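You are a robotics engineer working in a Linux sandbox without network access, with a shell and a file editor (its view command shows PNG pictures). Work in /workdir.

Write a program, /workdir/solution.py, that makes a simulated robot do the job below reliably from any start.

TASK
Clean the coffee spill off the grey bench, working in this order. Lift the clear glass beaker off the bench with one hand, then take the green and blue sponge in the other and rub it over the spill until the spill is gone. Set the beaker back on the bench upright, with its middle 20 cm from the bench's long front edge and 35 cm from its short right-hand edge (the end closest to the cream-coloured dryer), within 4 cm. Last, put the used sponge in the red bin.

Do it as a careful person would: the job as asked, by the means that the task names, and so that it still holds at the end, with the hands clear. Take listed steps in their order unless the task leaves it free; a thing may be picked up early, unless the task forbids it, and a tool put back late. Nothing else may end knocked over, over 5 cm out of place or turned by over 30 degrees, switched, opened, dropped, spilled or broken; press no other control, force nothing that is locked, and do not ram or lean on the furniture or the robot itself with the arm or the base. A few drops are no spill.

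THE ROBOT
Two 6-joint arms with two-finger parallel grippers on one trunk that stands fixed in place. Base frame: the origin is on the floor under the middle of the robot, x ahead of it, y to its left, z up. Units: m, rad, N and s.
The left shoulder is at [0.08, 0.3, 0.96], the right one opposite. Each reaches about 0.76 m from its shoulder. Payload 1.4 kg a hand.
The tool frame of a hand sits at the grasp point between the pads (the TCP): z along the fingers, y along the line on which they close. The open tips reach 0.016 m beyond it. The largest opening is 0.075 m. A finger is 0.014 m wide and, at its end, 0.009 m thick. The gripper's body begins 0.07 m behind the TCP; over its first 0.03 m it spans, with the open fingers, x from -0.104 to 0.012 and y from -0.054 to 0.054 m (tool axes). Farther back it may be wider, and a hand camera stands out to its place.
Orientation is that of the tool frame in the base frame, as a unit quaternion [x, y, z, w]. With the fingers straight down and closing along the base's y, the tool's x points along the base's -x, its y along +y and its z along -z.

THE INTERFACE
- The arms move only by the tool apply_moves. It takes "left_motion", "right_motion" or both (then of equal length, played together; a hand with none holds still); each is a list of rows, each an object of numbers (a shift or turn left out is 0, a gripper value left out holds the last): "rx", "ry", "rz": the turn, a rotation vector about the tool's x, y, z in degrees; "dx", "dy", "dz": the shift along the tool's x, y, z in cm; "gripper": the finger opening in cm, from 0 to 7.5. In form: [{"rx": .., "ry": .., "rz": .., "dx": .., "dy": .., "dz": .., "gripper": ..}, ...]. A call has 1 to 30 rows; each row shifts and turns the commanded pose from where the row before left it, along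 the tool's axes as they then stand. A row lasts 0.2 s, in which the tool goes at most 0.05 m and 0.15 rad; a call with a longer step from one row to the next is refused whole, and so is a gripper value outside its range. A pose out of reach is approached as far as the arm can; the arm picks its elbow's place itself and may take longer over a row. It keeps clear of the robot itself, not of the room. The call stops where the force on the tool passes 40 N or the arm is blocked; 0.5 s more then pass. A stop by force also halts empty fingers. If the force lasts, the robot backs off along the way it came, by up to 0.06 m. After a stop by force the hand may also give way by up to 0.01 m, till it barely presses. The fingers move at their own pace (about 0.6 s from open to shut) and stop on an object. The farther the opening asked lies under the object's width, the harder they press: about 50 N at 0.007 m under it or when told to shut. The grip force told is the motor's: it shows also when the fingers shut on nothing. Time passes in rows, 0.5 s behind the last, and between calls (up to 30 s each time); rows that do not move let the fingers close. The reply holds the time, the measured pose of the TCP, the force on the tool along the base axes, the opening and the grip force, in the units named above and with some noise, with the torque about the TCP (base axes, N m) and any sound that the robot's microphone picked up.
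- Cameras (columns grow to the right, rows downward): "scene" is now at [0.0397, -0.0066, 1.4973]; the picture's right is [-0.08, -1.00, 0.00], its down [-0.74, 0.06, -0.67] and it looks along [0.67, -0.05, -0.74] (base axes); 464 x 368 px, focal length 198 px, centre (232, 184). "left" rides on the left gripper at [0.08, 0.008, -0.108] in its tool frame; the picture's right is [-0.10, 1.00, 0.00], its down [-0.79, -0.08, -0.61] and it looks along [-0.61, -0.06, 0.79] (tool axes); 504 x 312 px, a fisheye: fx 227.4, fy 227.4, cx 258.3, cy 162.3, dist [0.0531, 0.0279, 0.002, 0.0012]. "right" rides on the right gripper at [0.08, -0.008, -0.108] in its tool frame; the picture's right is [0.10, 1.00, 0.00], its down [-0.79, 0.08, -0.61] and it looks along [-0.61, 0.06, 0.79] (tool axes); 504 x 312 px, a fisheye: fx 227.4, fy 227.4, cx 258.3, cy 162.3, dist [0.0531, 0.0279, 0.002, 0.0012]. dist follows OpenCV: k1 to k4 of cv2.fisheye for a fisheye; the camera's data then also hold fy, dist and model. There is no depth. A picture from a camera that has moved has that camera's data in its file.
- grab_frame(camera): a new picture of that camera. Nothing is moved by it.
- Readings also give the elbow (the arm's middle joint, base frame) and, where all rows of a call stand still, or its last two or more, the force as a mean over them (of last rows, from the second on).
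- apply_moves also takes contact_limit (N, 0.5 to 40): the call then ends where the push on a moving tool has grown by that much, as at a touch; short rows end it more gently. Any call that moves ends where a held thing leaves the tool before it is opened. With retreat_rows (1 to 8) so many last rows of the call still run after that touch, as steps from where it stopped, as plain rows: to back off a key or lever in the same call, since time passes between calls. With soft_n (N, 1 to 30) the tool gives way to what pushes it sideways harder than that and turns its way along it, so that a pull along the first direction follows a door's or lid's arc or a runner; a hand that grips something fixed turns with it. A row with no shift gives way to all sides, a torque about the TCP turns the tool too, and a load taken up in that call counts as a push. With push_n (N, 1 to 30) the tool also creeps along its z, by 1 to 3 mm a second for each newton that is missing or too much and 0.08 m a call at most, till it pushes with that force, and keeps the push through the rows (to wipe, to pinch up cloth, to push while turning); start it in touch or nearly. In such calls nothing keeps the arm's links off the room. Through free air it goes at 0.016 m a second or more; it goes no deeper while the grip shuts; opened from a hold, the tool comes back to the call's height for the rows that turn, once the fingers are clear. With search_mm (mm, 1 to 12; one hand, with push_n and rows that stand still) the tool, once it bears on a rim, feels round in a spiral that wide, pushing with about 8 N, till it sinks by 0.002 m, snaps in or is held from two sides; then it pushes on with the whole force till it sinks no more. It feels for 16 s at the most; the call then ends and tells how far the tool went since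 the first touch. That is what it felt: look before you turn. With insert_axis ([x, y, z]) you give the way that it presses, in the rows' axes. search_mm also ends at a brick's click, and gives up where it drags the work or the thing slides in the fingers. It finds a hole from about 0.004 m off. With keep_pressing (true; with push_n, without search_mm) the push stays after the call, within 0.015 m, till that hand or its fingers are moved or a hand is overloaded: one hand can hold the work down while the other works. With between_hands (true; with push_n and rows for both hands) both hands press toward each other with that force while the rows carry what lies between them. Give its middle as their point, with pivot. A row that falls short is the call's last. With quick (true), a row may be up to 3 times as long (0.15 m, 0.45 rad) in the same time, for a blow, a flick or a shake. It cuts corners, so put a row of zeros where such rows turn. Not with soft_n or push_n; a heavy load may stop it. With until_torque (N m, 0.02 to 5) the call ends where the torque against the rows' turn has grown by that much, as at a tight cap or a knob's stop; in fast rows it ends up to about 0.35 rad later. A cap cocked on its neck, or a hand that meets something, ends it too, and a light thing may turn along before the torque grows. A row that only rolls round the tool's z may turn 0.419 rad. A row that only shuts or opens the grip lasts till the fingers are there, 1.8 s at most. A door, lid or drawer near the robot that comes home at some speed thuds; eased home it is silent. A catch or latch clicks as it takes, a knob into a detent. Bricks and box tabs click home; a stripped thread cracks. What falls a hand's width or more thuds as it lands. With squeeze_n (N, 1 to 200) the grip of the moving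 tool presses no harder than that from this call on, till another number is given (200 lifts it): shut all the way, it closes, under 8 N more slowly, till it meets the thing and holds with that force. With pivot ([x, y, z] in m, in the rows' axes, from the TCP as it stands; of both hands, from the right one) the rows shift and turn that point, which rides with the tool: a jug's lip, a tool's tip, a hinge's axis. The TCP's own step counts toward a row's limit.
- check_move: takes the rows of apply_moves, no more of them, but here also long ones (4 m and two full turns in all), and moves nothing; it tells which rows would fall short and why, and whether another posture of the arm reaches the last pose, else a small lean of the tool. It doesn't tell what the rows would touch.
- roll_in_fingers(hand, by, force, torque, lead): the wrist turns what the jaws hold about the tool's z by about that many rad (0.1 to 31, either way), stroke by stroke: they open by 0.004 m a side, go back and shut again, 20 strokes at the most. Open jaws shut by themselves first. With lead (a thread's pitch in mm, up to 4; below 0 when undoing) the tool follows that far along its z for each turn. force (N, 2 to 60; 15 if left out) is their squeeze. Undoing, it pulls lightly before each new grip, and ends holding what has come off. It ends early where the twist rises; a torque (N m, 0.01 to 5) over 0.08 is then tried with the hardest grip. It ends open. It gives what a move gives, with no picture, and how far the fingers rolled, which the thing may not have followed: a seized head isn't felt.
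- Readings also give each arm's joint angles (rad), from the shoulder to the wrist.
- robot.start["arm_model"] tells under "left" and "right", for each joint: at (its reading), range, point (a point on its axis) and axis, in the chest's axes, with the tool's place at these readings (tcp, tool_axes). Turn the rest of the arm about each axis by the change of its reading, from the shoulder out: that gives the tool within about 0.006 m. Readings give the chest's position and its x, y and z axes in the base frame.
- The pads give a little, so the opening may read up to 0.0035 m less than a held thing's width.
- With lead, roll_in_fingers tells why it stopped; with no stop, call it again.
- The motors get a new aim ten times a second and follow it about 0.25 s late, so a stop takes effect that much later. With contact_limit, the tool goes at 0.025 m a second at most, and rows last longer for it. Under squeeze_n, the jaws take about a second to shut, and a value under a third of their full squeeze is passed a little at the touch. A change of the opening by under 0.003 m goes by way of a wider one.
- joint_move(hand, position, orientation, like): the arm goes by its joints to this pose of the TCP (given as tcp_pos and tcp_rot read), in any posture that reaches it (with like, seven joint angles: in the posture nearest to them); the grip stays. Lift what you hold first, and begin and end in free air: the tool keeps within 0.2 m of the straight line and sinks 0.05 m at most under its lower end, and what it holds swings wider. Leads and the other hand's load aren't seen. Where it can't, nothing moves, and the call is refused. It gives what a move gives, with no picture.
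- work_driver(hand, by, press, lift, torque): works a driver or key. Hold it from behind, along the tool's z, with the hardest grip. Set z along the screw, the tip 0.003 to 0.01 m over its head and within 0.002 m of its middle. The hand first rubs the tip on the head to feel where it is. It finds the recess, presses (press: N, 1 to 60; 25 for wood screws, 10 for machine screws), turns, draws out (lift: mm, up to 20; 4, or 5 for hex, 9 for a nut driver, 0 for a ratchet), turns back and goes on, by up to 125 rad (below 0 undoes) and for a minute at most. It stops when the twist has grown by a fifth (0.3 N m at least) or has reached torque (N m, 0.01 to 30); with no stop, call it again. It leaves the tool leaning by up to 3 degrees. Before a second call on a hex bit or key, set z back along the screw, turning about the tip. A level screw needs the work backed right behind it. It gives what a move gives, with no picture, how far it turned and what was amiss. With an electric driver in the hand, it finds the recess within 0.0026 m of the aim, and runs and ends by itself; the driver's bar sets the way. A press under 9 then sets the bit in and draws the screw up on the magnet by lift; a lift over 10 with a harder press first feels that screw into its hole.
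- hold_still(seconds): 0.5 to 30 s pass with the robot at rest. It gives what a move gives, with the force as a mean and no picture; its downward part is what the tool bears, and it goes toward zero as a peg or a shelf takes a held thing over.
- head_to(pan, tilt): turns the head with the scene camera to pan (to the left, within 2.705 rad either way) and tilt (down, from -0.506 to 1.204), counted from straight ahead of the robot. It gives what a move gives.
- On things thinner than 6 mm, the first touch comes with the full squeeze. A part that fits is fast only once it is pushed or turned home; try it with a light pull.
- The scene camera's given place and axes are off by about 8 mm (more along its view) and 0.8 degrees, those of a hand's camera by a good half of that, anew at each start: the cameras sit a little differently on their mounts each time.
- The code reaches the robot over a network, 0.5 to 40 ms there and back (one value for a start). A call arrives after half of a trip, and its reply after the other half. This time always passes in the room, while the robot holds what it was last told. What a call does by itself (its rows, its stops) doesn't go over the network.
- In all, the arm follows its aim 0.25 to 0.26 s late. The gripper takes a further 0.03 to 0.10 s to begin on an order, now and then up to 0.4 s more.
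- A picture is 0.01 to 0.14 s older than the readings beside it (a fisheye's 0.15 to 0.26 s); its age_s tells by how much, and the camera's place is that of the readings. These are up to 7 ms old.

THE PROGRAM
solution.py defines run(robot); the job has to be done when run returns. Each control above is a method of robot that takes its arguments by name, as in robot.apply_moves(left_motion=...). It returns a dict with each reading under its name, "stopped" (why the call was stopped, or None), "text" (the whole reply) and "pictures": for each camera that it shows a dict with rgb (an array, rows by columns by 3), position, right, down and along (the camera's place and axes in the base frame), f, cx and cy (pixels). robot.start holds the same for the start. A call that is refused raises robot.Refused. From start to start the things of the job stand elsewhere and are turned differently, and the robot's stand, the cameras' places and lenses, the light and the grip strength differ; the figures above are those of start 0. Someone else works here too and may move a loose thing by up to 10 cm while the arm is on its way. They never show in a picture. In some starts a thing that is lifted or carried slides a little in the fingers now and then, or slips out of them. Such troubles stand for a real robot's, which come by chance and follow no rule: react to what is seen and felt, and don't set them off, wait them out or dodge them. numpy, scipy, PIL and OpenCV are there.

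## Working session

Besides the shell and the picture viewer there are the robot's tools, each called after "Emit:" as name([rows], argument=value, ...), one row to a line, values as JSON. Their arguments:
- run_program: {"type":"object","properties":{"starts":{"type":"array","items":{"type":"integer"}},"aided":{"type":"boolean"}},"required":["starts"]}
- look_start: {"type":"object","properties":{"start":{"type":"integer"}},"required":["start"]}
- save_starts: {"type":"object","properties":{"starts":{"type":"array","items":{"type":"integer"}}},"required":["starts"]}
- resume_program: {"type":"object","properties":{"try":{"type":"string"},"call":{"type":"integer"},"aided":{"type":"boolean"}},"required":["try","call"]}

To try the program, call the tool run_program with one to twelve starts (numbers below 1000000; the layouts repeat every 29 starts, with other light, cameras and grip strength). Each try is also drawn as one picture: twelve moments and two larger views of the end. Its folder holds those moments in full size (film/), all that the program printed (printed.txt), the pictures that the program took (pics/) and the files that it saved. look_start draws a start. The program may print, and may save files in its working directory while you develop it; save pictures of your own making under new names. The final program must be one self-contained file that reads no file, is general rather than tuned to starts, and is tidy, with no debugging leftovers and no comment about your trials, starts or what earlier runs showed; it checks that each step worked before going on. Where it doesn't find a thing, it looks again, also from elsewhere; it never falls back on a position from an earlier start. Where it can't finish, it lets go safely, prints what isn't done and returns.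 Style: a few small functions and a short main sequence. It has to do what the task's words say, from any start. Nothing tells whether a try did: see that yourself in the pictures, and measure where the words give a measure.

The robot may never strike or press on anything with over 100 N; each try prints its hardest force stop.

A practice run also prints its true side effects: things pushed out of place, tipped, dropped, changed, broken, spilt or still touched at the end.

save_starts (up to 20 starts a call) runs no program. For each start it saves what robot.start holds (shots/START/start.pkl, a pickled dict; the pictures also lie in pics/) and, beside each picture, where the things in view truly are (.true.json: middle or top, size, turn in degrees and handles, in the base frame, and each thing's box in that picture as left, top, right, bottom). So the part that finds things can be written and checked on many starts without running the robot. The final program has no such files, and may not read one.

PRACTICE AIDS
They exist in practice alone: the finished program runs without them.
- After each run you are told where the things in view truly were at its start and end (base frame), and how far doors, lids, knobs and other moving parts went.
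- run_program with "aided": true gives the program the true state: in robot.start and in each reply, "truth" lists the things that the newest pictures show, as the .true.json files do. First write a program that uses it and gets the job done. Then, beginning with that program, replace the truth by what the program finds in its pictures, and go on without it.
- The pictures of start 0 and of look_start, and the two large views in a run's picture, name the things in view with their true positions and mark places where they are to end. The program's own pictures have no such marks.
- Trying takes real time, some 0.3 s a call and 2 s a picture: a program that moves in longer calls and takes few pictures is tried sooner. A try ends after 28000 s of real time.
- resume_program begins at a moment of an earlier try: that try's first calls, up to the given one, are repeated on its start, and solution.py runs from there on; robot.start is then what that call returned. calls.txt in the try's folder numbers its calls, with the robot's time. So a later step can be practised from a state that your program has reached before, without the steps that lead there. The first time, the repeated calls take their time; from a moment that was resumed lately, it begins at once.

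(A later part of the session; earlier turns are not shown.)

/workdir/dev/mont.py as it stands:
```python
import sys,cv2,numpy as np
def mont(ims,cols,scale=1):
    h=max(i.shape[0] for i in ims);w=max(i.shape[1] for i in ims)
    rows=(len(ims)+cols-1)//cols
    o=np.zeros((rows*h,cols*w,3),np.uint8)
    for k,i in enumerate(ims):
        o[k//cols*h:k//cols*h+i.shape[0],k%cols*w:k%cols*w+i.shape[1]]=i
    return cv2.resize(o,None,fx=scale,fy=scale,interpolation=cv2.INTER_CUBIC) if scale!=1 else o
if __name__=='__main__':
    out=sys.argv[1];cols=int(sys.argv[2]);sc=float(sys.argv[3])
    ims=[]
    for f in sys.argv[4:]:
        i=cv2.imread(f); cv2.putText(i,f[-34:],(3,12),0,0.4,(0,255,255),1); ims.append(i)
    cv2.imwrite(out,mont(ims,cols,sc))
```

```bash
cd /workdir; cut -c1-420 runs/006_start0/printed.txt | head -52; python3 dev/mont.py v/a.png 4 1 $(ls runs/006_start0/pics/*.png | tail -n +4)
```

```text
go right [ 0.33 -0.53  0.97] err [-0.4  0.8 -6.6] [0.  0.9 0. ] F [2.4, -1.2, -1.6] w 0.0752 0.1 t 1.2 None []
go right [ 0.424 -0.348  0.95 ] err [ 0.3 -0.3  6.2] [ 0.3 -0.4  0.3] F [0.7, -0.7, 0.7] w 0.0401 0.0 t 3.1 None []
   pic right 4 [{'name': 'lab beaker', 'centre': [0.433, -0.371, 0.847], 'size': [0.075, 0.071, 0.095], 'yaw': 47.0, 'tilt': 0, 'foot_top_z': [0.8, 0.895]}, {'name': 'sponge', 'centre': [0.446, 0.238, 0.816], 'corners': [[0.5, 0.236, 0.803], [0.468, 0.287, 0.817], [0.392, 0.24, 0.829], [0.424, 0.189, 0.803]], 'top_z': 0.832}]
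go right [ 0.424 -0.348  0.92 ] err [ 2.2 -1.6  7.4] [-0.1 -1.3  0.1] F [2.5, -0.7, 3.0] w 0.0401 0.1 t 4.1 None []
go right [ 0.424 -0.348  0.92 ] err [ 0.1 -0.8 -1.9] [ 0.   0.  -0.2] F [0.3, -0.8, 2.3] w 0.0401 0.1 t 4.9 None []
go right [ 0.424 -0.348  0.92 ] err [-0.2  0.  -1.9] [-0.1  0.2 -0.2] F [-0.9, -0.6, -0.9] w 0.0401 0.1 t 5.6 None []
   pic right 8 [{'name': 'lab beaker', 'centre': [0.433, -0.371, 0.847], 'size': [0.075, 0.071, 0.095], 'yaw': 47.0, 'tilt': 0, 'foot_top_z': [0.8, 0.895]}, {'name': 'sponge', 'centre': [0.446, 0.238, 0.816], 'corners': [[0.5, 0.236, 0.803], [0.468, 0.287, 0.817], [0.392, 0.24, 0.829], [0.424, 0.189, 0.803]], 'top_z': 0.832}]
go right [ 0.424 -0.348  0.882] err [-1.5  0.1  3. ] [0.  0.2 0. ] F [-1.4, 0.2, 2.1] w 0.0401 0.1 t 7.0 None []
go right [ 0.424 -0.348  0.882] err [ 0.   0.1 -1.9] [-0.1  0.  -0. ] F [3.2, -0.9, 1.4] w 0.0401 0.1 t 7.8 None []
   pic right 11 [{'name': 'lab beaker', 'centre': [0.433, -0.371, 0.847], 'size': [0.075, 0.071, 0.095], 'yaw': 47.0, 'tilt': 0, 'foot_top_z': [0.8, 0.895]}, {'name': 'sponge', 'centre': [0.446, 0.238, 0.816], 'corners': [[0.5, 0.236, 0.803], [0.468, 0.287, 0.817], [0.392, 0.24, 0.829], [0.424, 0.189, 0.803]], 'top_z': 0.832}]
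grip right [0.4249, -0.3463, 0.8798] F [-1.0, -0.7, -0.1] w 0.0085 22.5 t 10.3 None
   pic right 13 [{'name': 'lab beaker', 'centre': [0.429, -0.381, 0.849], 'size': [0.075, 0.071, 0.095], 'yaw': 40.0, 'tilt': 3, 'foot_top_z': [0.799, 0.899]}, {'name': 'sponge', 'centre': [0.446, 0.238, 0.816], 'corners': [[0.5, 0.236, 0.803], [0.468, 0.287, 0.817], [0.392, 0.24, 0.829], [0.424, 0.189, 0.803]], 'top_z': 0.832}]
go right [ 0.424 -0.348  0.94 ] err [ -5.5   1.1 -12.3] [ 0.4  2.2 -0. ] F [-0.6, 0.4, -3.1] w 0.0084 22.5 t 12.3 None []
   pic right 15 [{'name': 'lab beaker', 'centre': [0.421, -0.38, 0.896], 'size': [0.075, 0.071, 0.095], 'yaw': 40.0, 'tilt': 4, 'foot_top_z': [0.846, 0.946]}, {'name': 'sponge', 'centre': [0.446, 0.238, 0.816], 'corners': [[0.5, 0.236, 0.803], [0.468, 0.287, 0.817], [0.392, 0.24, 0.829], [0.424, 0.189, 0.803]], 'top_z': 0.832}]
   pic scene 16 [{'name': 'lab beaker', 'centre': [0.421, -0.38, 0.896], 'size': [0.075, 0.071, 0.095], 'yaw': 40.0, 'tilt': 4, 'foot_top_z': [0.846, 0.946]}, {'name': 'sponge', 'centre': [0.446, 0.238, 0.816], 'corners': [[0.5, 0.236, 0.803], [0.468, 0.287, 0.817], [0.392, 0.24, 0.829], [0.424, 0.189, 0.803]], 'top_z': 0.832}]
go left [0.39 0.3  0.93] err [ 0.5 -0.2 -1.3] [ 0.2 -0.  -0.3] F [4.9, -0.7, 0.7] w 0.0751 0.0 t 13.3 None []
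go left [0.438 0.233 0.88 ] err [1.3 0.5 6.3] [-0.7 -0.1  0.2] F [-1.8, 0.5, 1.0] w 0.0751 0.1 t 15.3 None []
go left [0.438 0.233 0.86 ] err [-2.   0.7 -1.2] [-0.1  0.2  0.1] F [1.0, 0.3, 1.7] w 0.0751 0.1 t 16.0 None []
go left [0.438 0.233 0.86 ] err [-1.5  0.7 -1.3] [ 0.  -0.1  0. ] F [-2.3, 0.9, 0.9] w 0.0751 0.0 t 16.8 None []
go left [0.438 0.233 0.86 ] err [-0.4 -0.  -2.4] [0.1 0.  0. ] F [-3.1, 1.9, 0.0] w 0.0751 0.0 t 17.5 None []
go left [0.438 0.233 0.86 ] err [ 1.6 -0.3  0.4] [-0.1 -0.2 -0. ] F [-2.1, 2.1, -1.4] w 0.0751 0.1 t 18.2 None []
   pic left 23 [{'name': 'lab beaker', 'centre': [0.421, -0.38, 0.896], 'size': [0.075, 0.071, 0.095], 'yaw': 39.0, 'tilt': 4, 'foot_top_z': [0.847, 0.946]}, {'name': 'sponge', 'centre': [0.446, 0.238, 0.816], 'corners': [[0.5, 0.236, 0.803], [0.468, 0.287, 0.817], [0.392, 0.24, 0.829], [0.424, 0.189, 0.803]], 'top_z': 0.832}]
go left [0.438 0.233 0.823] err [ 3.7 -1.7  3. ] [-0.  -0.4 -0. ] F [1.7, 0.3, 2.8] w 0.0751 0.1 t 19.6 None []
go left [0.438 0.233 0.823] err [-0.1  0.4  0. ] [0.1 0.  0. ] F [2.5, -0.9, 1.1] w 0.0751 0.0 t 20.4 None []
   pic left 26 [{'name': 'lab beaker', 'centre': [0.421, -0.38, 0.897], 'size': [0.075, 0.071, 0.095], 'yaw': 39.0, 'tilt': 4, 'foot_top_z': [0.847, 0.947]}, {'name': 'sponge', 'centre': [0.446, 0.238, 0.816], 'corners': [[0.5, 0.236, 0.803], [0.468, 0.287, 0.817], [0.392, 0.24, 0.829], [0.424, 0.189, 0.803]], 'top_z': 0.832}]
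grip left [0.4395, 0.2335, 0.8245] F [1.3, 0.0, 3.0] w 0.0256 14.5 t 24.8 None
   pic left 28 [{'name': 'lab beaker', 'centre': [0.42, -0.381, 0.897], 'size': [0.075, 0.071, 0.095], 'yaw': 38.0, 'tilt': 4, 'foot_top_z': [0.847, 0.947]}, {'name': 'sponge', 'centre': [0.448, 0.238, 0.817], 'corners': [[0.5, 0.233, 0.804], [0.466, 0.287, 0.805], [0.398, 0.245, 0.808], [0.431, 0.19, 0.807]], 'top_z': 0.835}]
go left [0.438 0.233 0.88 ] err [ -7.1   2.1 -11.7] [ 0.5  1.8 -0. ] F [-2.7, 0.7, -2.2] w 0.0218 15.5 t 26.5 None []
   pic left 30 [{'name': 'lab beaker', 'centre': [0.42, -0.381, 0.897], 'size': [0.075, 0.071, 0.095], 'yaw': 38.0, 'tilt': 4, 'foot_top_z': [0.847, 0.947]}, {'name': 'sponge', 'centre': [0.439, 0.239, 0.855], 'corners': [[0.49, 0.232, 0.842], [0.456, 0.288, 0.844], [0.39, 0.247, 0.848], [0.424, 0.191, 0.847]], 'top_z': 0.877}]
   pic scene 31 [{'name': 'lab beaker', 'centre': [0.42, -0.381, 0.897], 'size': [0.075, 0.071, 0.095], 'yaw': 38.0, 'tilt': 4, 'foot_top_z': [0.847, 0.947]}, {'name': 'sponge', 'centre': [0.439, 0.239, 0.855], 'corners': [[0.49, 0.232, 0.842], [0.456, 0.288, 0.844], [0.39, 0.247, 0.848], [0.424, 0.191, 0.847]], 'top_z': 0.877}]
go left [ 0.572 -0.035  0.87 ] err [ 2.6  3.9 11.5] [-0.5 -0.6  0.3] F [-5.0, 3.6, 1.1] w 0.0212 16.6 t 29.3 None []
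   pic left 33 [{'name': 'lab beaker', 'centre': [0.42, -0.381, 0.897], 'size': [0.075, 0.071, 0.095], 'yaw': 37.0, 'tilt': 4, 'foot_top_z': [0.847, 0.947]}, {'name': 'sponge', 'centre': [0.587, -0.042, 0.878], 'corners': [[0.64, -0.036, 0.869], [0.574, 0.005, 0.87], [0.537, -0.042, 0.87], [0.604, -0.091, 0.867]], 'top_z': 0.9}]
   pic scene 34 [{'name': 'lab beaker', 'centre': [0.42, -0.381, 0.898], 'size': [0.075, 0.071, 0.095], 'yaw': 37.0, 'tilt': 4, 'foot_top_z': [0.847, 0.948]}, {'name': 'sponge', 'centre': [0.587, -0.042, 0.878], 'corners': [[0.64, -0.036, 0.869], [0.574, 0.005, 0.87], [0.537, -0.042, 0.87], [0.604, -0.091, 0.867]], 'top_z': 0.9}]
go left [ 0.572 -0.035  0.84 ] err [ 0.8 -3.6  6.3] [-0.4 -0.6 -0.2] F [-3.5, 2.3, 0.6] w 0.0212 15.9 t 30.4 None []
go left [ 0.572 -0.035  0.84 ] err [ 1.7 -2.8  3.3] [-0.1 -0.3 -0.2] F [-12.2, 8.6, -0.7] w 0.0105 10.2 t 31.7 None []
go left [ 0.572 -0.035  0.84 ] err [6.  0.8 1. ] [ 0.  -1.2  0.2] F [-7.2, 4.5, 1.4] w 0.0058 17.1 t 32.6 None []
go left [ 0.572 -0.035  0.84 ] err [4.9 0.9 1.7] [ 0.  -1.1  0.3] F [6.9, -3.4, 2.4] w 0.0058 16.9 t 33.3 None []
shift left [0.5766, -0.0339, 0.8409] F [4.5, -2.1, 3.8] [5.5, -2.41, 3.32] w 0.0058 16.7 t 34.5 None
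shift left [0.5765, -0.0342, 0.8412] F [-2.0, 3.1, 2.4] [-5.03, 4.15, 1.79] w 0.0058 16.2 t 35.6 None
shift left [0.5765, -0.0343, 0.8408] F [3.1, -0.3, 3.1] [4.27, -1.58, 3.38] w 0.0058 16.8 t 36.7 None
shift left [0.5772, -0.0346, 0.8395] F [4.6, -1.9, 4.2] [6.1, -2.63, 4.4] w 0.0058 16.7 t 37.9 None
shift left [0.5778, -0.0346, 0.8377] F [4.3, -1.9, 4.5] [4.28, -1.49, 4.56] w 0.0058 17.4 t 39.0 None
shift left [0.5783, -0.0347, 0.8373] F [5.3, -1.3, 5.2] [4.74, -1.04, 5.25] w 0.0058 16.6 t 40.1 None
shift left [0.5787, -0.0349, 0.8371] F [2.9, -1.0, 6.1] [3.14, -0.09, 5.89] w 0.0058 16.7 t 41.3 None
shift left [0.579, -0.0351, 0.8368] F [1.7, -0.3, 6.7] [1.95, 0.4, 6.25] w 0.0058 17.0 t 42.4 None
shift left [0.5802, -0.0348, 0.8348] F [2.5, 0.0, 6.1] [5.04, -1.45, 6.35] w 0.0058 17.0 t 43.6 None
shift left [0.5809, -0.0348, 0.8333] F [4.1, 0.0, 6.9] [4.99, -1.41, 6.99] w 0.0058 16.9 t 44.7 None
shift left [0.5829, -0.0338, 0.8313] F [7.6, -3.7, 6.5] [5.12, -1.52, 6.88] w 0.0057 15.7 t 45.9 None
shift left [0.5836, -0.0336, 0.8305] F [3.0, -0.7, 6.6] [4.59, -1.05, 7.24] w 0.0057 16.0 t 47.0 None
   pic left 51 [{'name': 'lab beaker', 'centre': [0.42, -0.381, 0.899], 'size': [0.075, 0.071, 0.095], 'yaw': 36.0, 'tilt': 4, 'foot_top_z': [0.849, 0.949]}, {'name': 'sponge', 'centre': [0.581, -0.05, 0.816], 'corners': [[0.635, -0.052, 0.804], [0.571, 0.002, 0.811], [0.526, -0.044, 0.808], [0.597, -0.099, 0.819]], 'top_z': 0.836}]
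   pic scene 52 [{'name': 'lab beaker', 'centre': [0.42, -0.381, 0.899], 'size': [0.075, 0.071, 0.095], 'yaw': 36.0, 'tilt': 4, 'foot_top_z': [0.849, 0.949]}, {'name': 'sponge', 'centre': [0.581, -0.05, 0.816], 'corners': [[0.635, -0.052, 0.804], [0.571, 0.002, 0.811], [0.526, -0.044, 0.808], [0.597, -0.099, 0.819]], 'top_z': 0.836}]
shift left [0.5912, -0.0211, 0.8299] F [-4.9, 0.1, 5.9] [4.59, -1.05, 7.24] w 0.0058 16.7 t 48.4 None
```

View /workdir/v/a.png

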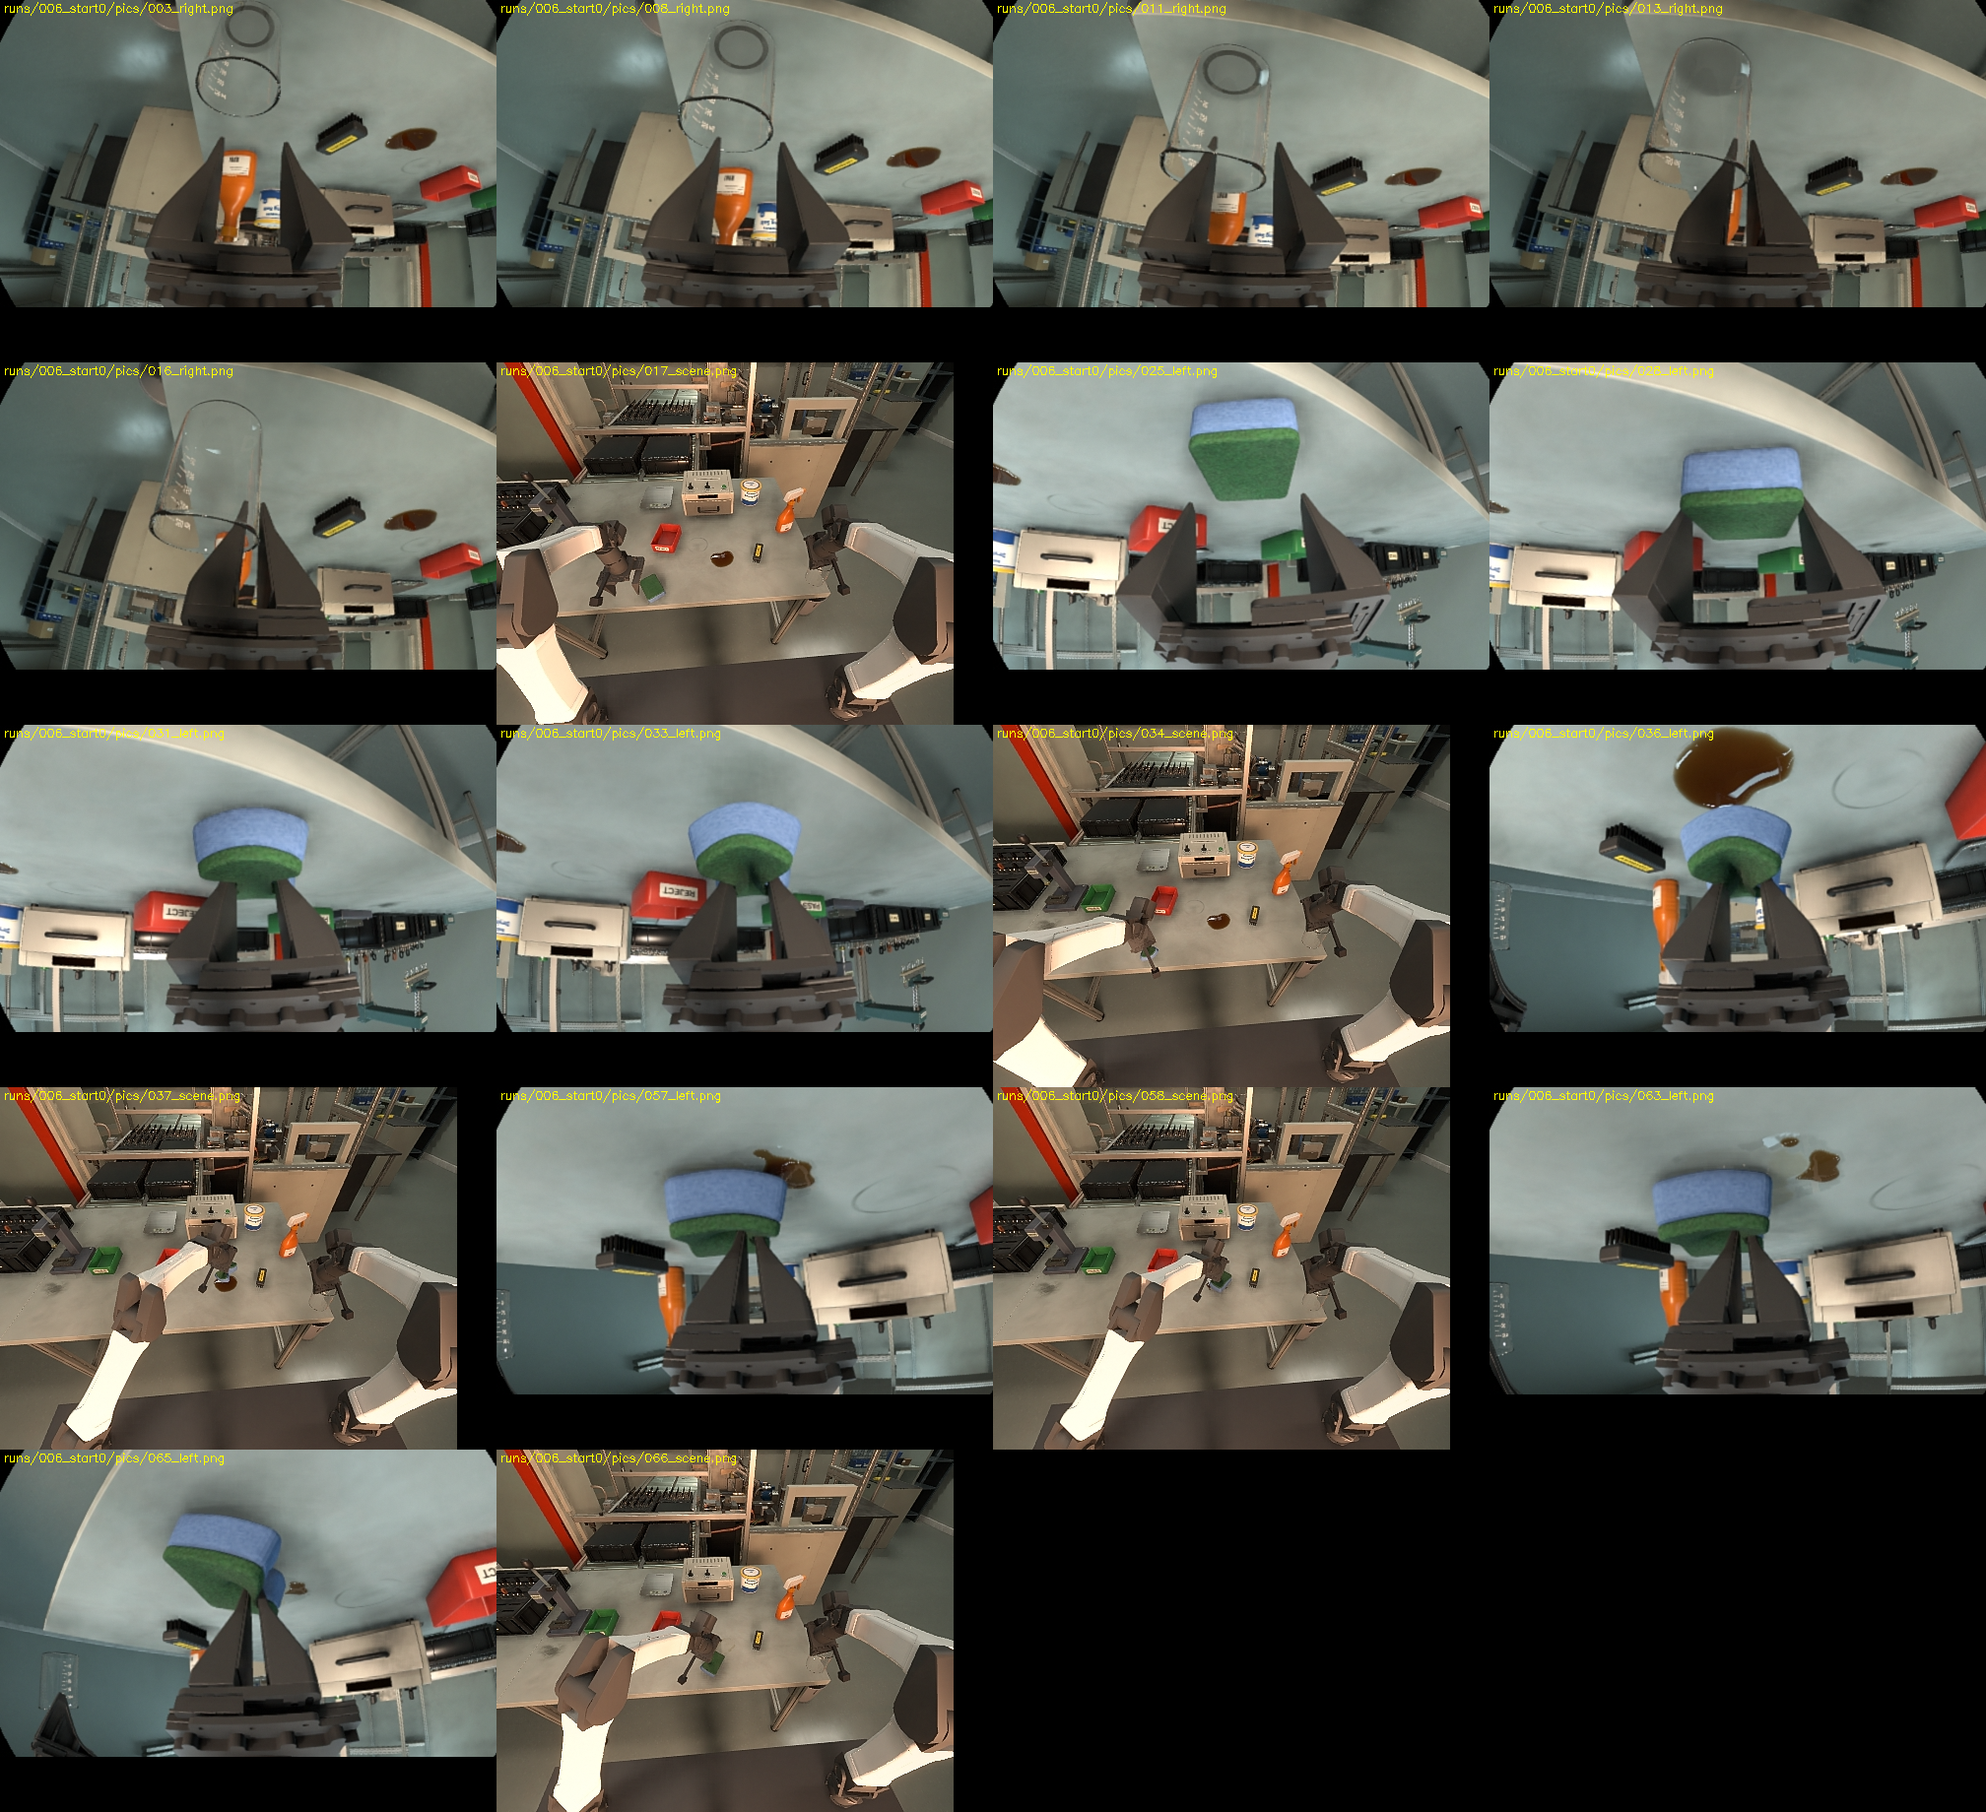

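```bash
cd /workdir; cat > dev/base.py <<'E'
import numpy as np, pickle, os, time
from scipy.spatial.transform import Rotation as Rot
DOWN=np.diag([-1.,1,-1])
def orient(az,tilt,roll=0):
    return Rot.from_euler('ZY',[az,-tilt],degrees=True).as_matrix()@DOWN@Rot.from_euler('z',roll,degrees=True).as_matrix()
def uv(az):
    u=np.array([np.cos(np.radians(az)),np.sin(np.radians(az)),0]);return u,np.array([-u[1],u[0],0])
class R:
    def __init__(s,robot):
        s.r=robot;s.last=robot.start;s.log=[robot.start];s.cmd={h:s.pose(h) for h in('left','right')}
    def call(s,name,**k):
        s.last={**{a:b for a,b in s.last.items() if 'mean' not in a},"pictures":{},**getattr(s.r,name)(**k)};s.log.append(dict(s.last,call=name));return s.last
    def pose(s,h): return np.array(s.last[h+'_tcp_pos']),Rot.from_quat(s.last[h+'_tcp_rot']).as_matrix()
    def rows(s,h,p,Rm,step=.03,ang=.12,**ex):
        p0,R0=s.cmd[h];w=Rot.from_matrix(R0.T@Rm).as_rotvec()
        n=max(1,int(np.ceil(max(np.linalg.norm(p-p0)/step,np.linalg.norm(w)/ang))))
        out=[]
        for i in range(n):
            Ri=R0@Rot.from_rotvec(w*i/n).as_matrix();d=Ri.T@(p-p0)/n*100;r=np.degrees(w/n)
            out.append(dict(dx=d[0],dy=d[1],dz=d[2],rx=r[0],ry=r[1],rz=r[2],**ex))
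        s.cmd[h]=(p,Rm)
        return out
    def go(s,h,p,Rm=None,step=.03,ex={},still=0,**k):
        Rm=s.cmd[h][1] if Rm is None else Rm
        p=np.array(p,float);rows=s.rows(h,p,Rm,step,**ex)+[{}]*still
        for i in range(0,len(rows),30): s.call('apply_moves',**{h+'_motion':rows[i:i+30]},**k)
        s.say('go',h)
        if s.last['stopped']: s.cmd[h]=s.pose(h)
    def say(s,w,h):
        q,Q=s.pose(h);p,Rm=s.cmd[h]
        print(w,h,q.round(4),'err',((q-p)*1000).round(1),np.degrees(Rot.from_matrix(Q@Rm.T).as_rotvec()).round(1),'F',s.last.get(h+'_mean force',s.last[h+'_wrist_force']),'w',s.last[h+'_gripper_width'],s.last[h+'_grasp_force'],'t',s.last['time'],s.last['stopped'])
    def settle(s,h,p,Rm=None,tol=.002,n=4,**k):
        s.go(h,p,Rm,**k)
        for i in range(n):
            e=p-s.pose(h)[0]
            if np.linalg.norm(e)<tol: break
            s.go(h,s.cmd[h][0]+e,**k)
    def grip(s,h,w,**k):
        s.call('apply_moves',**{h+'_motion':[dict(gripper=w*100),{},{}]},**k);s.say('grip',h)
    def pic(s,c,names=('sponge',)):
        o=s.call('grab_frame',camera=c)
        print('   pic',c,len(s.log),[{k:v for k,v in t.items() if k in('centre','top_z','tilt','yaw','corners')} for t in o.get('truth',[]) if t['name'] in names])
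        return {t['name']:t for t in o.get('truth',[])}
    def save(s): pickle.dump(s.log,open('log.pkl','wb'))
def sp_pose(t):
    c=np.array(t['corners']);e1=c[1]-c[0];e2=c[2]-c[1]
    if np.hypot(*e1[:2])<np.hypot(*e2[:2]): e1=e2
    return np.array([*t['centre'][:2],0]),(np.degrees(np.arctan2(e1[1],e1[0]))+90)%180-90
def run(robot):
    r=R(robot)
    try: main(r)
    finally: r.save()
E
cat dev/base.py > solution.py; cat >> solution.py <<'E'
def main(r):
    th={t['name']:t for t in r.last['truth']}
    s,az=sp_pose(th['sponge'])
    r.go('left',[.39,.3,.93],orient(0,5))
    for tilt,z,w,back in [(35,.819,.045,.01),(35,.819,.035,.01),(45,.818,.042,.02),(35,.826,.045,.01)]:
        for i in range(2):
            O=orient(az,tilt);u,v=uv(az);g=s-back*u
            r.go('left',g+[0,0,.865],O)
            s,a2=sp_pose(r.pic('left')['sponge']);az+=(a2-az+90)%180-90
        O=orient(az,tilt);u,v=uv(az);g=s-back*u
        print('=====',tilt,z,w,back)
        r.settle('left',g+[0,0,.85],O)
        r.settle('left',g+[0,0,z],O,step=.01)
        r.grip('left',w)
        r.go('left',g+[0,0,.88],O,step=.01);r.pic('left')
        r.go('left',g+.05*u+[0,0,.87],O)
        r.go('left',g+.03*u+[0,0,z-.02],O,step=.01,still=3);r.pic('left')
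        for d in [u,-u,v,-v,u,-u,v,-v]:
            r.go('left',g+.03*u+.04*d+[0,0,z-.02],step=.015)
        r.pic('left')
        r.go('left',g+[0,0,.87],O,step=.01);r.pic('left')
        r.go('left',g+[0,0,z],O,step=.01)
        r.grip('left',.075)
        r.go('left',g+[0,0,.88],O,step=.01)
        s,a2=sp_pose(r.pic('left')['sponge']);az+=(a2-az+90)%180-90
E
```

```text
(no output)
```

Emit:
run_program(starts=[0,20], aided=true)

```text
start 0: the program ran to its end; ended at 131 s after 120 calls; force stops 0; side effects: none; picture: runs/007_start0/film.png
truly, at the start (base frame, m): lab beaker middle [0.424, -0.315, 0.847], turned 49.0 degrees; sponge middle [0.446, 0.238, 0.816]; reject bin middle [0.702, 0.21, 0.825], turned -101.0 degrees; pass bin middle [0.74, 0.515, 0.825], turned -90.0 degrees; antistatic brush middle [0.586, -0.2, 0.817], turned -20.0 degrees
truly, at the end (base frame, m): lab beaker middle [0.424, -0.315, 0.847], turned 49.0 degrees; sponge middle [0.455, 0.242, 0.816]; reject bin middle [0.702, 0.21, 0.825], turned -101.0 degrees; pass bin middle [0.74, 0.515, 0.825], turned -90.0 degrees; antistatic brush middle [0.586, -0.2, 0.817], turned -20.0 degrees
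F [-0.1, -1.4, -2.5] w 0.0462 4.6 t 108.3 None
   pic left 103 [{'centre': [0.451, 0.242, 0.864], 'corners': [[0.505, 0.239, 0.875], [0.473, 0.291, 0.851], [0.398, 0.247, 0.853], [0.43, 0.193, 0.852]], 'top_z': 0.882}]
go left [0.4838 0.2643 0.8723] err [-3.7  2.1  2.3] [0.3 0.5 0.3] F [-3.4, -0.3, 0.0] w 0.0462 4.8 t 109.3 None
go left [0.4801 0.2554 0.8216] err [ 9.8  3.3 15.6] [ 0.1 -1.9  0.2] F [-1.95, 0.88, 6.23] w 0.046 5.6 t 111.9 None
   pic left 106 [{'centre': [0.488, 0.261, 0.816], 'corners': [[0.542, 0.257, 0.829], [0.511, 0.31, 0.803], [0.435, 0.265, 0.804], [0.466, 0.212, 0.804]], 'top_z': 0.832}]
go left [0.5123 0.2695 0.8205] err [ 7.5 -2.8 14.5] [-0.1 -2.1  0. ] F [-6.5, 1.3, 5.2] w 0.046 5.1 t 113.1 None
go left [0.462  0.2368 0.8225] err [26.3  4.9 16.5] [ 0.2 -4.7  1. ] F [5.7, -0.6, 2.0] w 0.046 5.2 t 114.8 None
go left [0.4697 0.2763 0.8207] err [ 19.6 -10.3  14.7] [-2.  -4.1 -0.7] F [0.3, -3.3, 3.2] w 0.046 5.3 t 116.2 None
go left [0.498  0.2322 0.8213] err [ 7.5 14.6 15.3] [ 2.1 -2.   1.2] F [-6.3, 5.0, 5.8] w 0.046 5.9 t 117.9 None
go left [0.5156 0.2641 0.8214] err [10.8 -8.2 15.4] [-1.2 -2.9 -0.5] F [-5.1, -0.6, 5.4] w 0.046 5.3 t 119.2 None
go left [0.4592 0.2349 0.8227] err [23.5  3.  16.7] [ 0.1 -4.8  1. ] F [5.0, 0.3, 2.0] w 0.046 5.5 t 121.0 None
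go left [0.4689 0.2765 0.8211] err [ 18.8 -10.1  15.1] [-1.9 -3.8 -0.7] F [2.2, -2.3, 3.8] w 0.046 5.2 t 122.3 None
go left [0.4995 0.2305 0.8217] err [ 9.  12.9 15.7] [ 1.9 -1.9  1. ] F [-4.0, 4.0, 3.3] w 0.046 5.1 t 124.1 None
   pic left 115 [{'centre': [0.508, 0.239, 0.816], 'corners': [[0.561, 0.236, 0.829], [0.529, 0.289, 0.805], [0.454, 0.242, 0.804], [0.486, 0.19, 0.828]], 'top_z': 0.833}]
go left [0.4472 0.2383 0.8681] err [ 2.8  1.3 -1.9] [ 0.  -0.1  0.2] F [4.3, -1.3, -1.2] w 0.0456 4.5 t 126.5 None
   pic left 117 [{'centre': [0.456, 0.24, 0.857], 'corners': [[0.509, 0.236, 0.843], [0.478, 0.289, 0.843], [0.402, 0.246, 0.846], [0.434, 0.191, 0.845]], 'top_z': 0.875}]
go left [0.4471 0.2393 0.8317] err [2.7 2.3 5.7] [-0.  -0.5  0.3] F [2.6, -1.3, 1.4] w 0.0456 4.6 t 128.1 None
grip left [0.4469 0.2389 0.8315] err [2.5 1.9 5.5] [-0.  -0.5  0.3] F [-0.26, -0.22, 1.34] w 0.0746 0.0 t 129.4 None
go left [0.4439 0.2395 0.8763] err [-0.5  2.5 -3.7] [0.3 0.8 0.1] F [0.0, -0.4, -2.8] w 0.0746 0.0 t 131.1 None
   pic left 121 [{'centre': [0.455, 0.242, 0.816], 'corners': [[0.509, 0.239, 0.803], [0.479, 0.29, 0.803], [0.401, 0.246, 0.817], [0.431, 0.194, 0.803]], 'top_z': 0.832}]

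start 20: the program ran to its end; ended at 124 s after 117 calls; force stops 6, the hardest at 40 N; side effects: none; picture: runs/007_start20/film.png
truly, at the start (base frame, m): lab beaker middle [0.475, -0.266, 0.847], turned 65.0 degrees; sponge middle [0.441, 0.196, 0.816]; reject bin middle [0.678, 0.25, 0.825], turned 3.0 degrees; pass bin middle [0.74, 0.515, 0.825], turned -90.0 degrees; antistatic brush middle [0.624, -0.2, 0.817], turned -20.0 degrees; alcohol spray bottle middle [0.75, -0.37, 0.912], turned 110.0 degrees
truly, at the end (base frame, m): lab beaker middle [0.475, -0.266, 0.847], turned 65.0 degrees; sponge middle [0.442, 0.21, 0.816]; reject bin middle [0.678, 0.25, 0.825], turned 3.0 degrees; antistatic brush middle [0.624, -0.2, 0.817], turned -20.0 degrees; alcohol spray bottle middle [0.75, -0.37, 0.912], turned 110.0 degrees; pass bin middle [0.74, 0.515, 0.825], turned -90.0 degrees
-3.9] w 0.0456 5.0 t 101.7 None
   pic left 100 [{'centre': [0.438, 0.211, 0.86], 'corners': [[0.491, 0.202, 0.871], [0.465, 0.258, 0.847], [0.385, 0.223, 0.849], [0.411, 0.166, 0.849]], 'top_z': 0.878}]
go left [0.4731 0.2244 0.8695] err [-3.3 -1.2 -0.5] [-0.4  0.3  0. ] F [-5.6, 0.7, -0.3] w 0.0456 5.6 t 102.6 None
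go left [0.4685 0.2175 0.8219] err [10.3  0.2 15.9] [-0.2 -2.4 -0.1] F [-1.12, 0.84, 7.37] w 0.0458 6.6 t 105.1 None
   pic left 103 [{'centre': [0.478, 0.225, 0.816], 'corners': [[0.531, 0.215, 0.829], [0.506, 0.271, 0.804], [0.425, 0.236, 0.804], [0.45, 0.18, 0.803]], 'top_z': 0.832}]
go left [0.4985 0.2271 0.8194] err [ 3.9 -6.8 13.4] [-0.8 -1.8 -0.5] F [-10.4, 0.3, 5.9] w 0.0458 6.9 t 106.2 None
go left [0.4476 0.1996 0.8224] err [25.8 -1.1 16.4] [-1.  -5.3  0.6] F [6.9, 0.0, 1.2] w 0.0457 6.3 t 108.0 None
go left [0.461  0.2365 0.8204] err [ 19.4 -17.2  14.4] [-3.3 -4.4 -1.3] F [0.2, -3.4, 4.5] w 0.0457 6.6 t 109.3 None
go left [0.4827 0.1939 0.8198] err [ 7.9 13.  13.8] [ 1.9 -2.1  0.9] F [-3.8, 4.4, 5.0] w 0.0457 6.5 t 111.0 None
go left [0.5033 0.2196 0.8197] err [  8.7 -14.3  13.7] [-2.1 -2.3 -1.1] F [-5.1, -2.3, 5.1] w 0.0457 6.8 t 112.3 None
go left [0.449  0.1984 0.8217] err [27.2 -2.3 15.7] [-1.1 -5.6  0.5] F [5.0, 0.8, 2.3] w 0.0457 6.3 t 114.0 None
go left [0.4607 0.2369 0.8202] err [ 19.1 -16.8  14.2] [-3.2 -4.2 -1.2] F [-0.4, -3.7, 5.3] w 0.0457 6.0 t 115.3 None
go left [0.4826 0.1942 0.82  ] err [ 7.8 13.3 14. ] [ 1.9 -2.2  1. ] F [-4.1, 4.4, 5.1] w 0.0457 6.4 t 117.0 None
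   pic left 112 [{'centre': [0.493, 0.206, 0.816], 'corners': [[0.546, 0.196, 0.829], [0.52, 0.252, 0.805], [0.44, 0.215, 0.804], [0.466, 0.161, 0.815]], 'top_z': 0.833}]
go left [0.4333 0.2036 0.8662] err [ 2.4 -1.2 -3.8] [-0.2  0.3 -0.4] F [2.7, 0.0, -2.0] w 0.0456 5.7 t 119.4 None
   pic left 114 [{'centre': [0.442, 0.21, 0.854], 'corners': [[0.496, 0.2, 0.865], [0.47, 0.256, 0.84], [0.39, 0.221, 0.843], [0.416, 0.164, 0.843]], 'top_z': 0.872}]
go left [0.4331 0.204  0.8286] err [ 2.2 -0.8  2.6] [-0.5 -0.1 -0.4] F [-1.1, -0.3, 2.4] w 0.0456 5.4 t 120.9 None
grip left [0.4329 0.2036 0.8285] err [ 2.  -1.2  2.5] [-0.5 -0.1 -0.4] F [-0.8, 0.29, 1.49] w 0.0748 0.1 t 122.2 None
go left [0.4291 0.2047 0.8735] err [-1.8 -0.1 -6.5] [-0.1  1.1 -0.5] F [-1.0, 0.7, -2.2] w 0.0748 0.1 t 123.9 None
   pic left 118 [{'centre': [0.442, 0.21, 0.816], 'corners': [[0.495, 0.199, 0.829], [0.472, 0.255, 0.817], [0.389, 0.22, 0.829], [0.413, 0.164, 0.817]], 'top_z': 0.832}]
```

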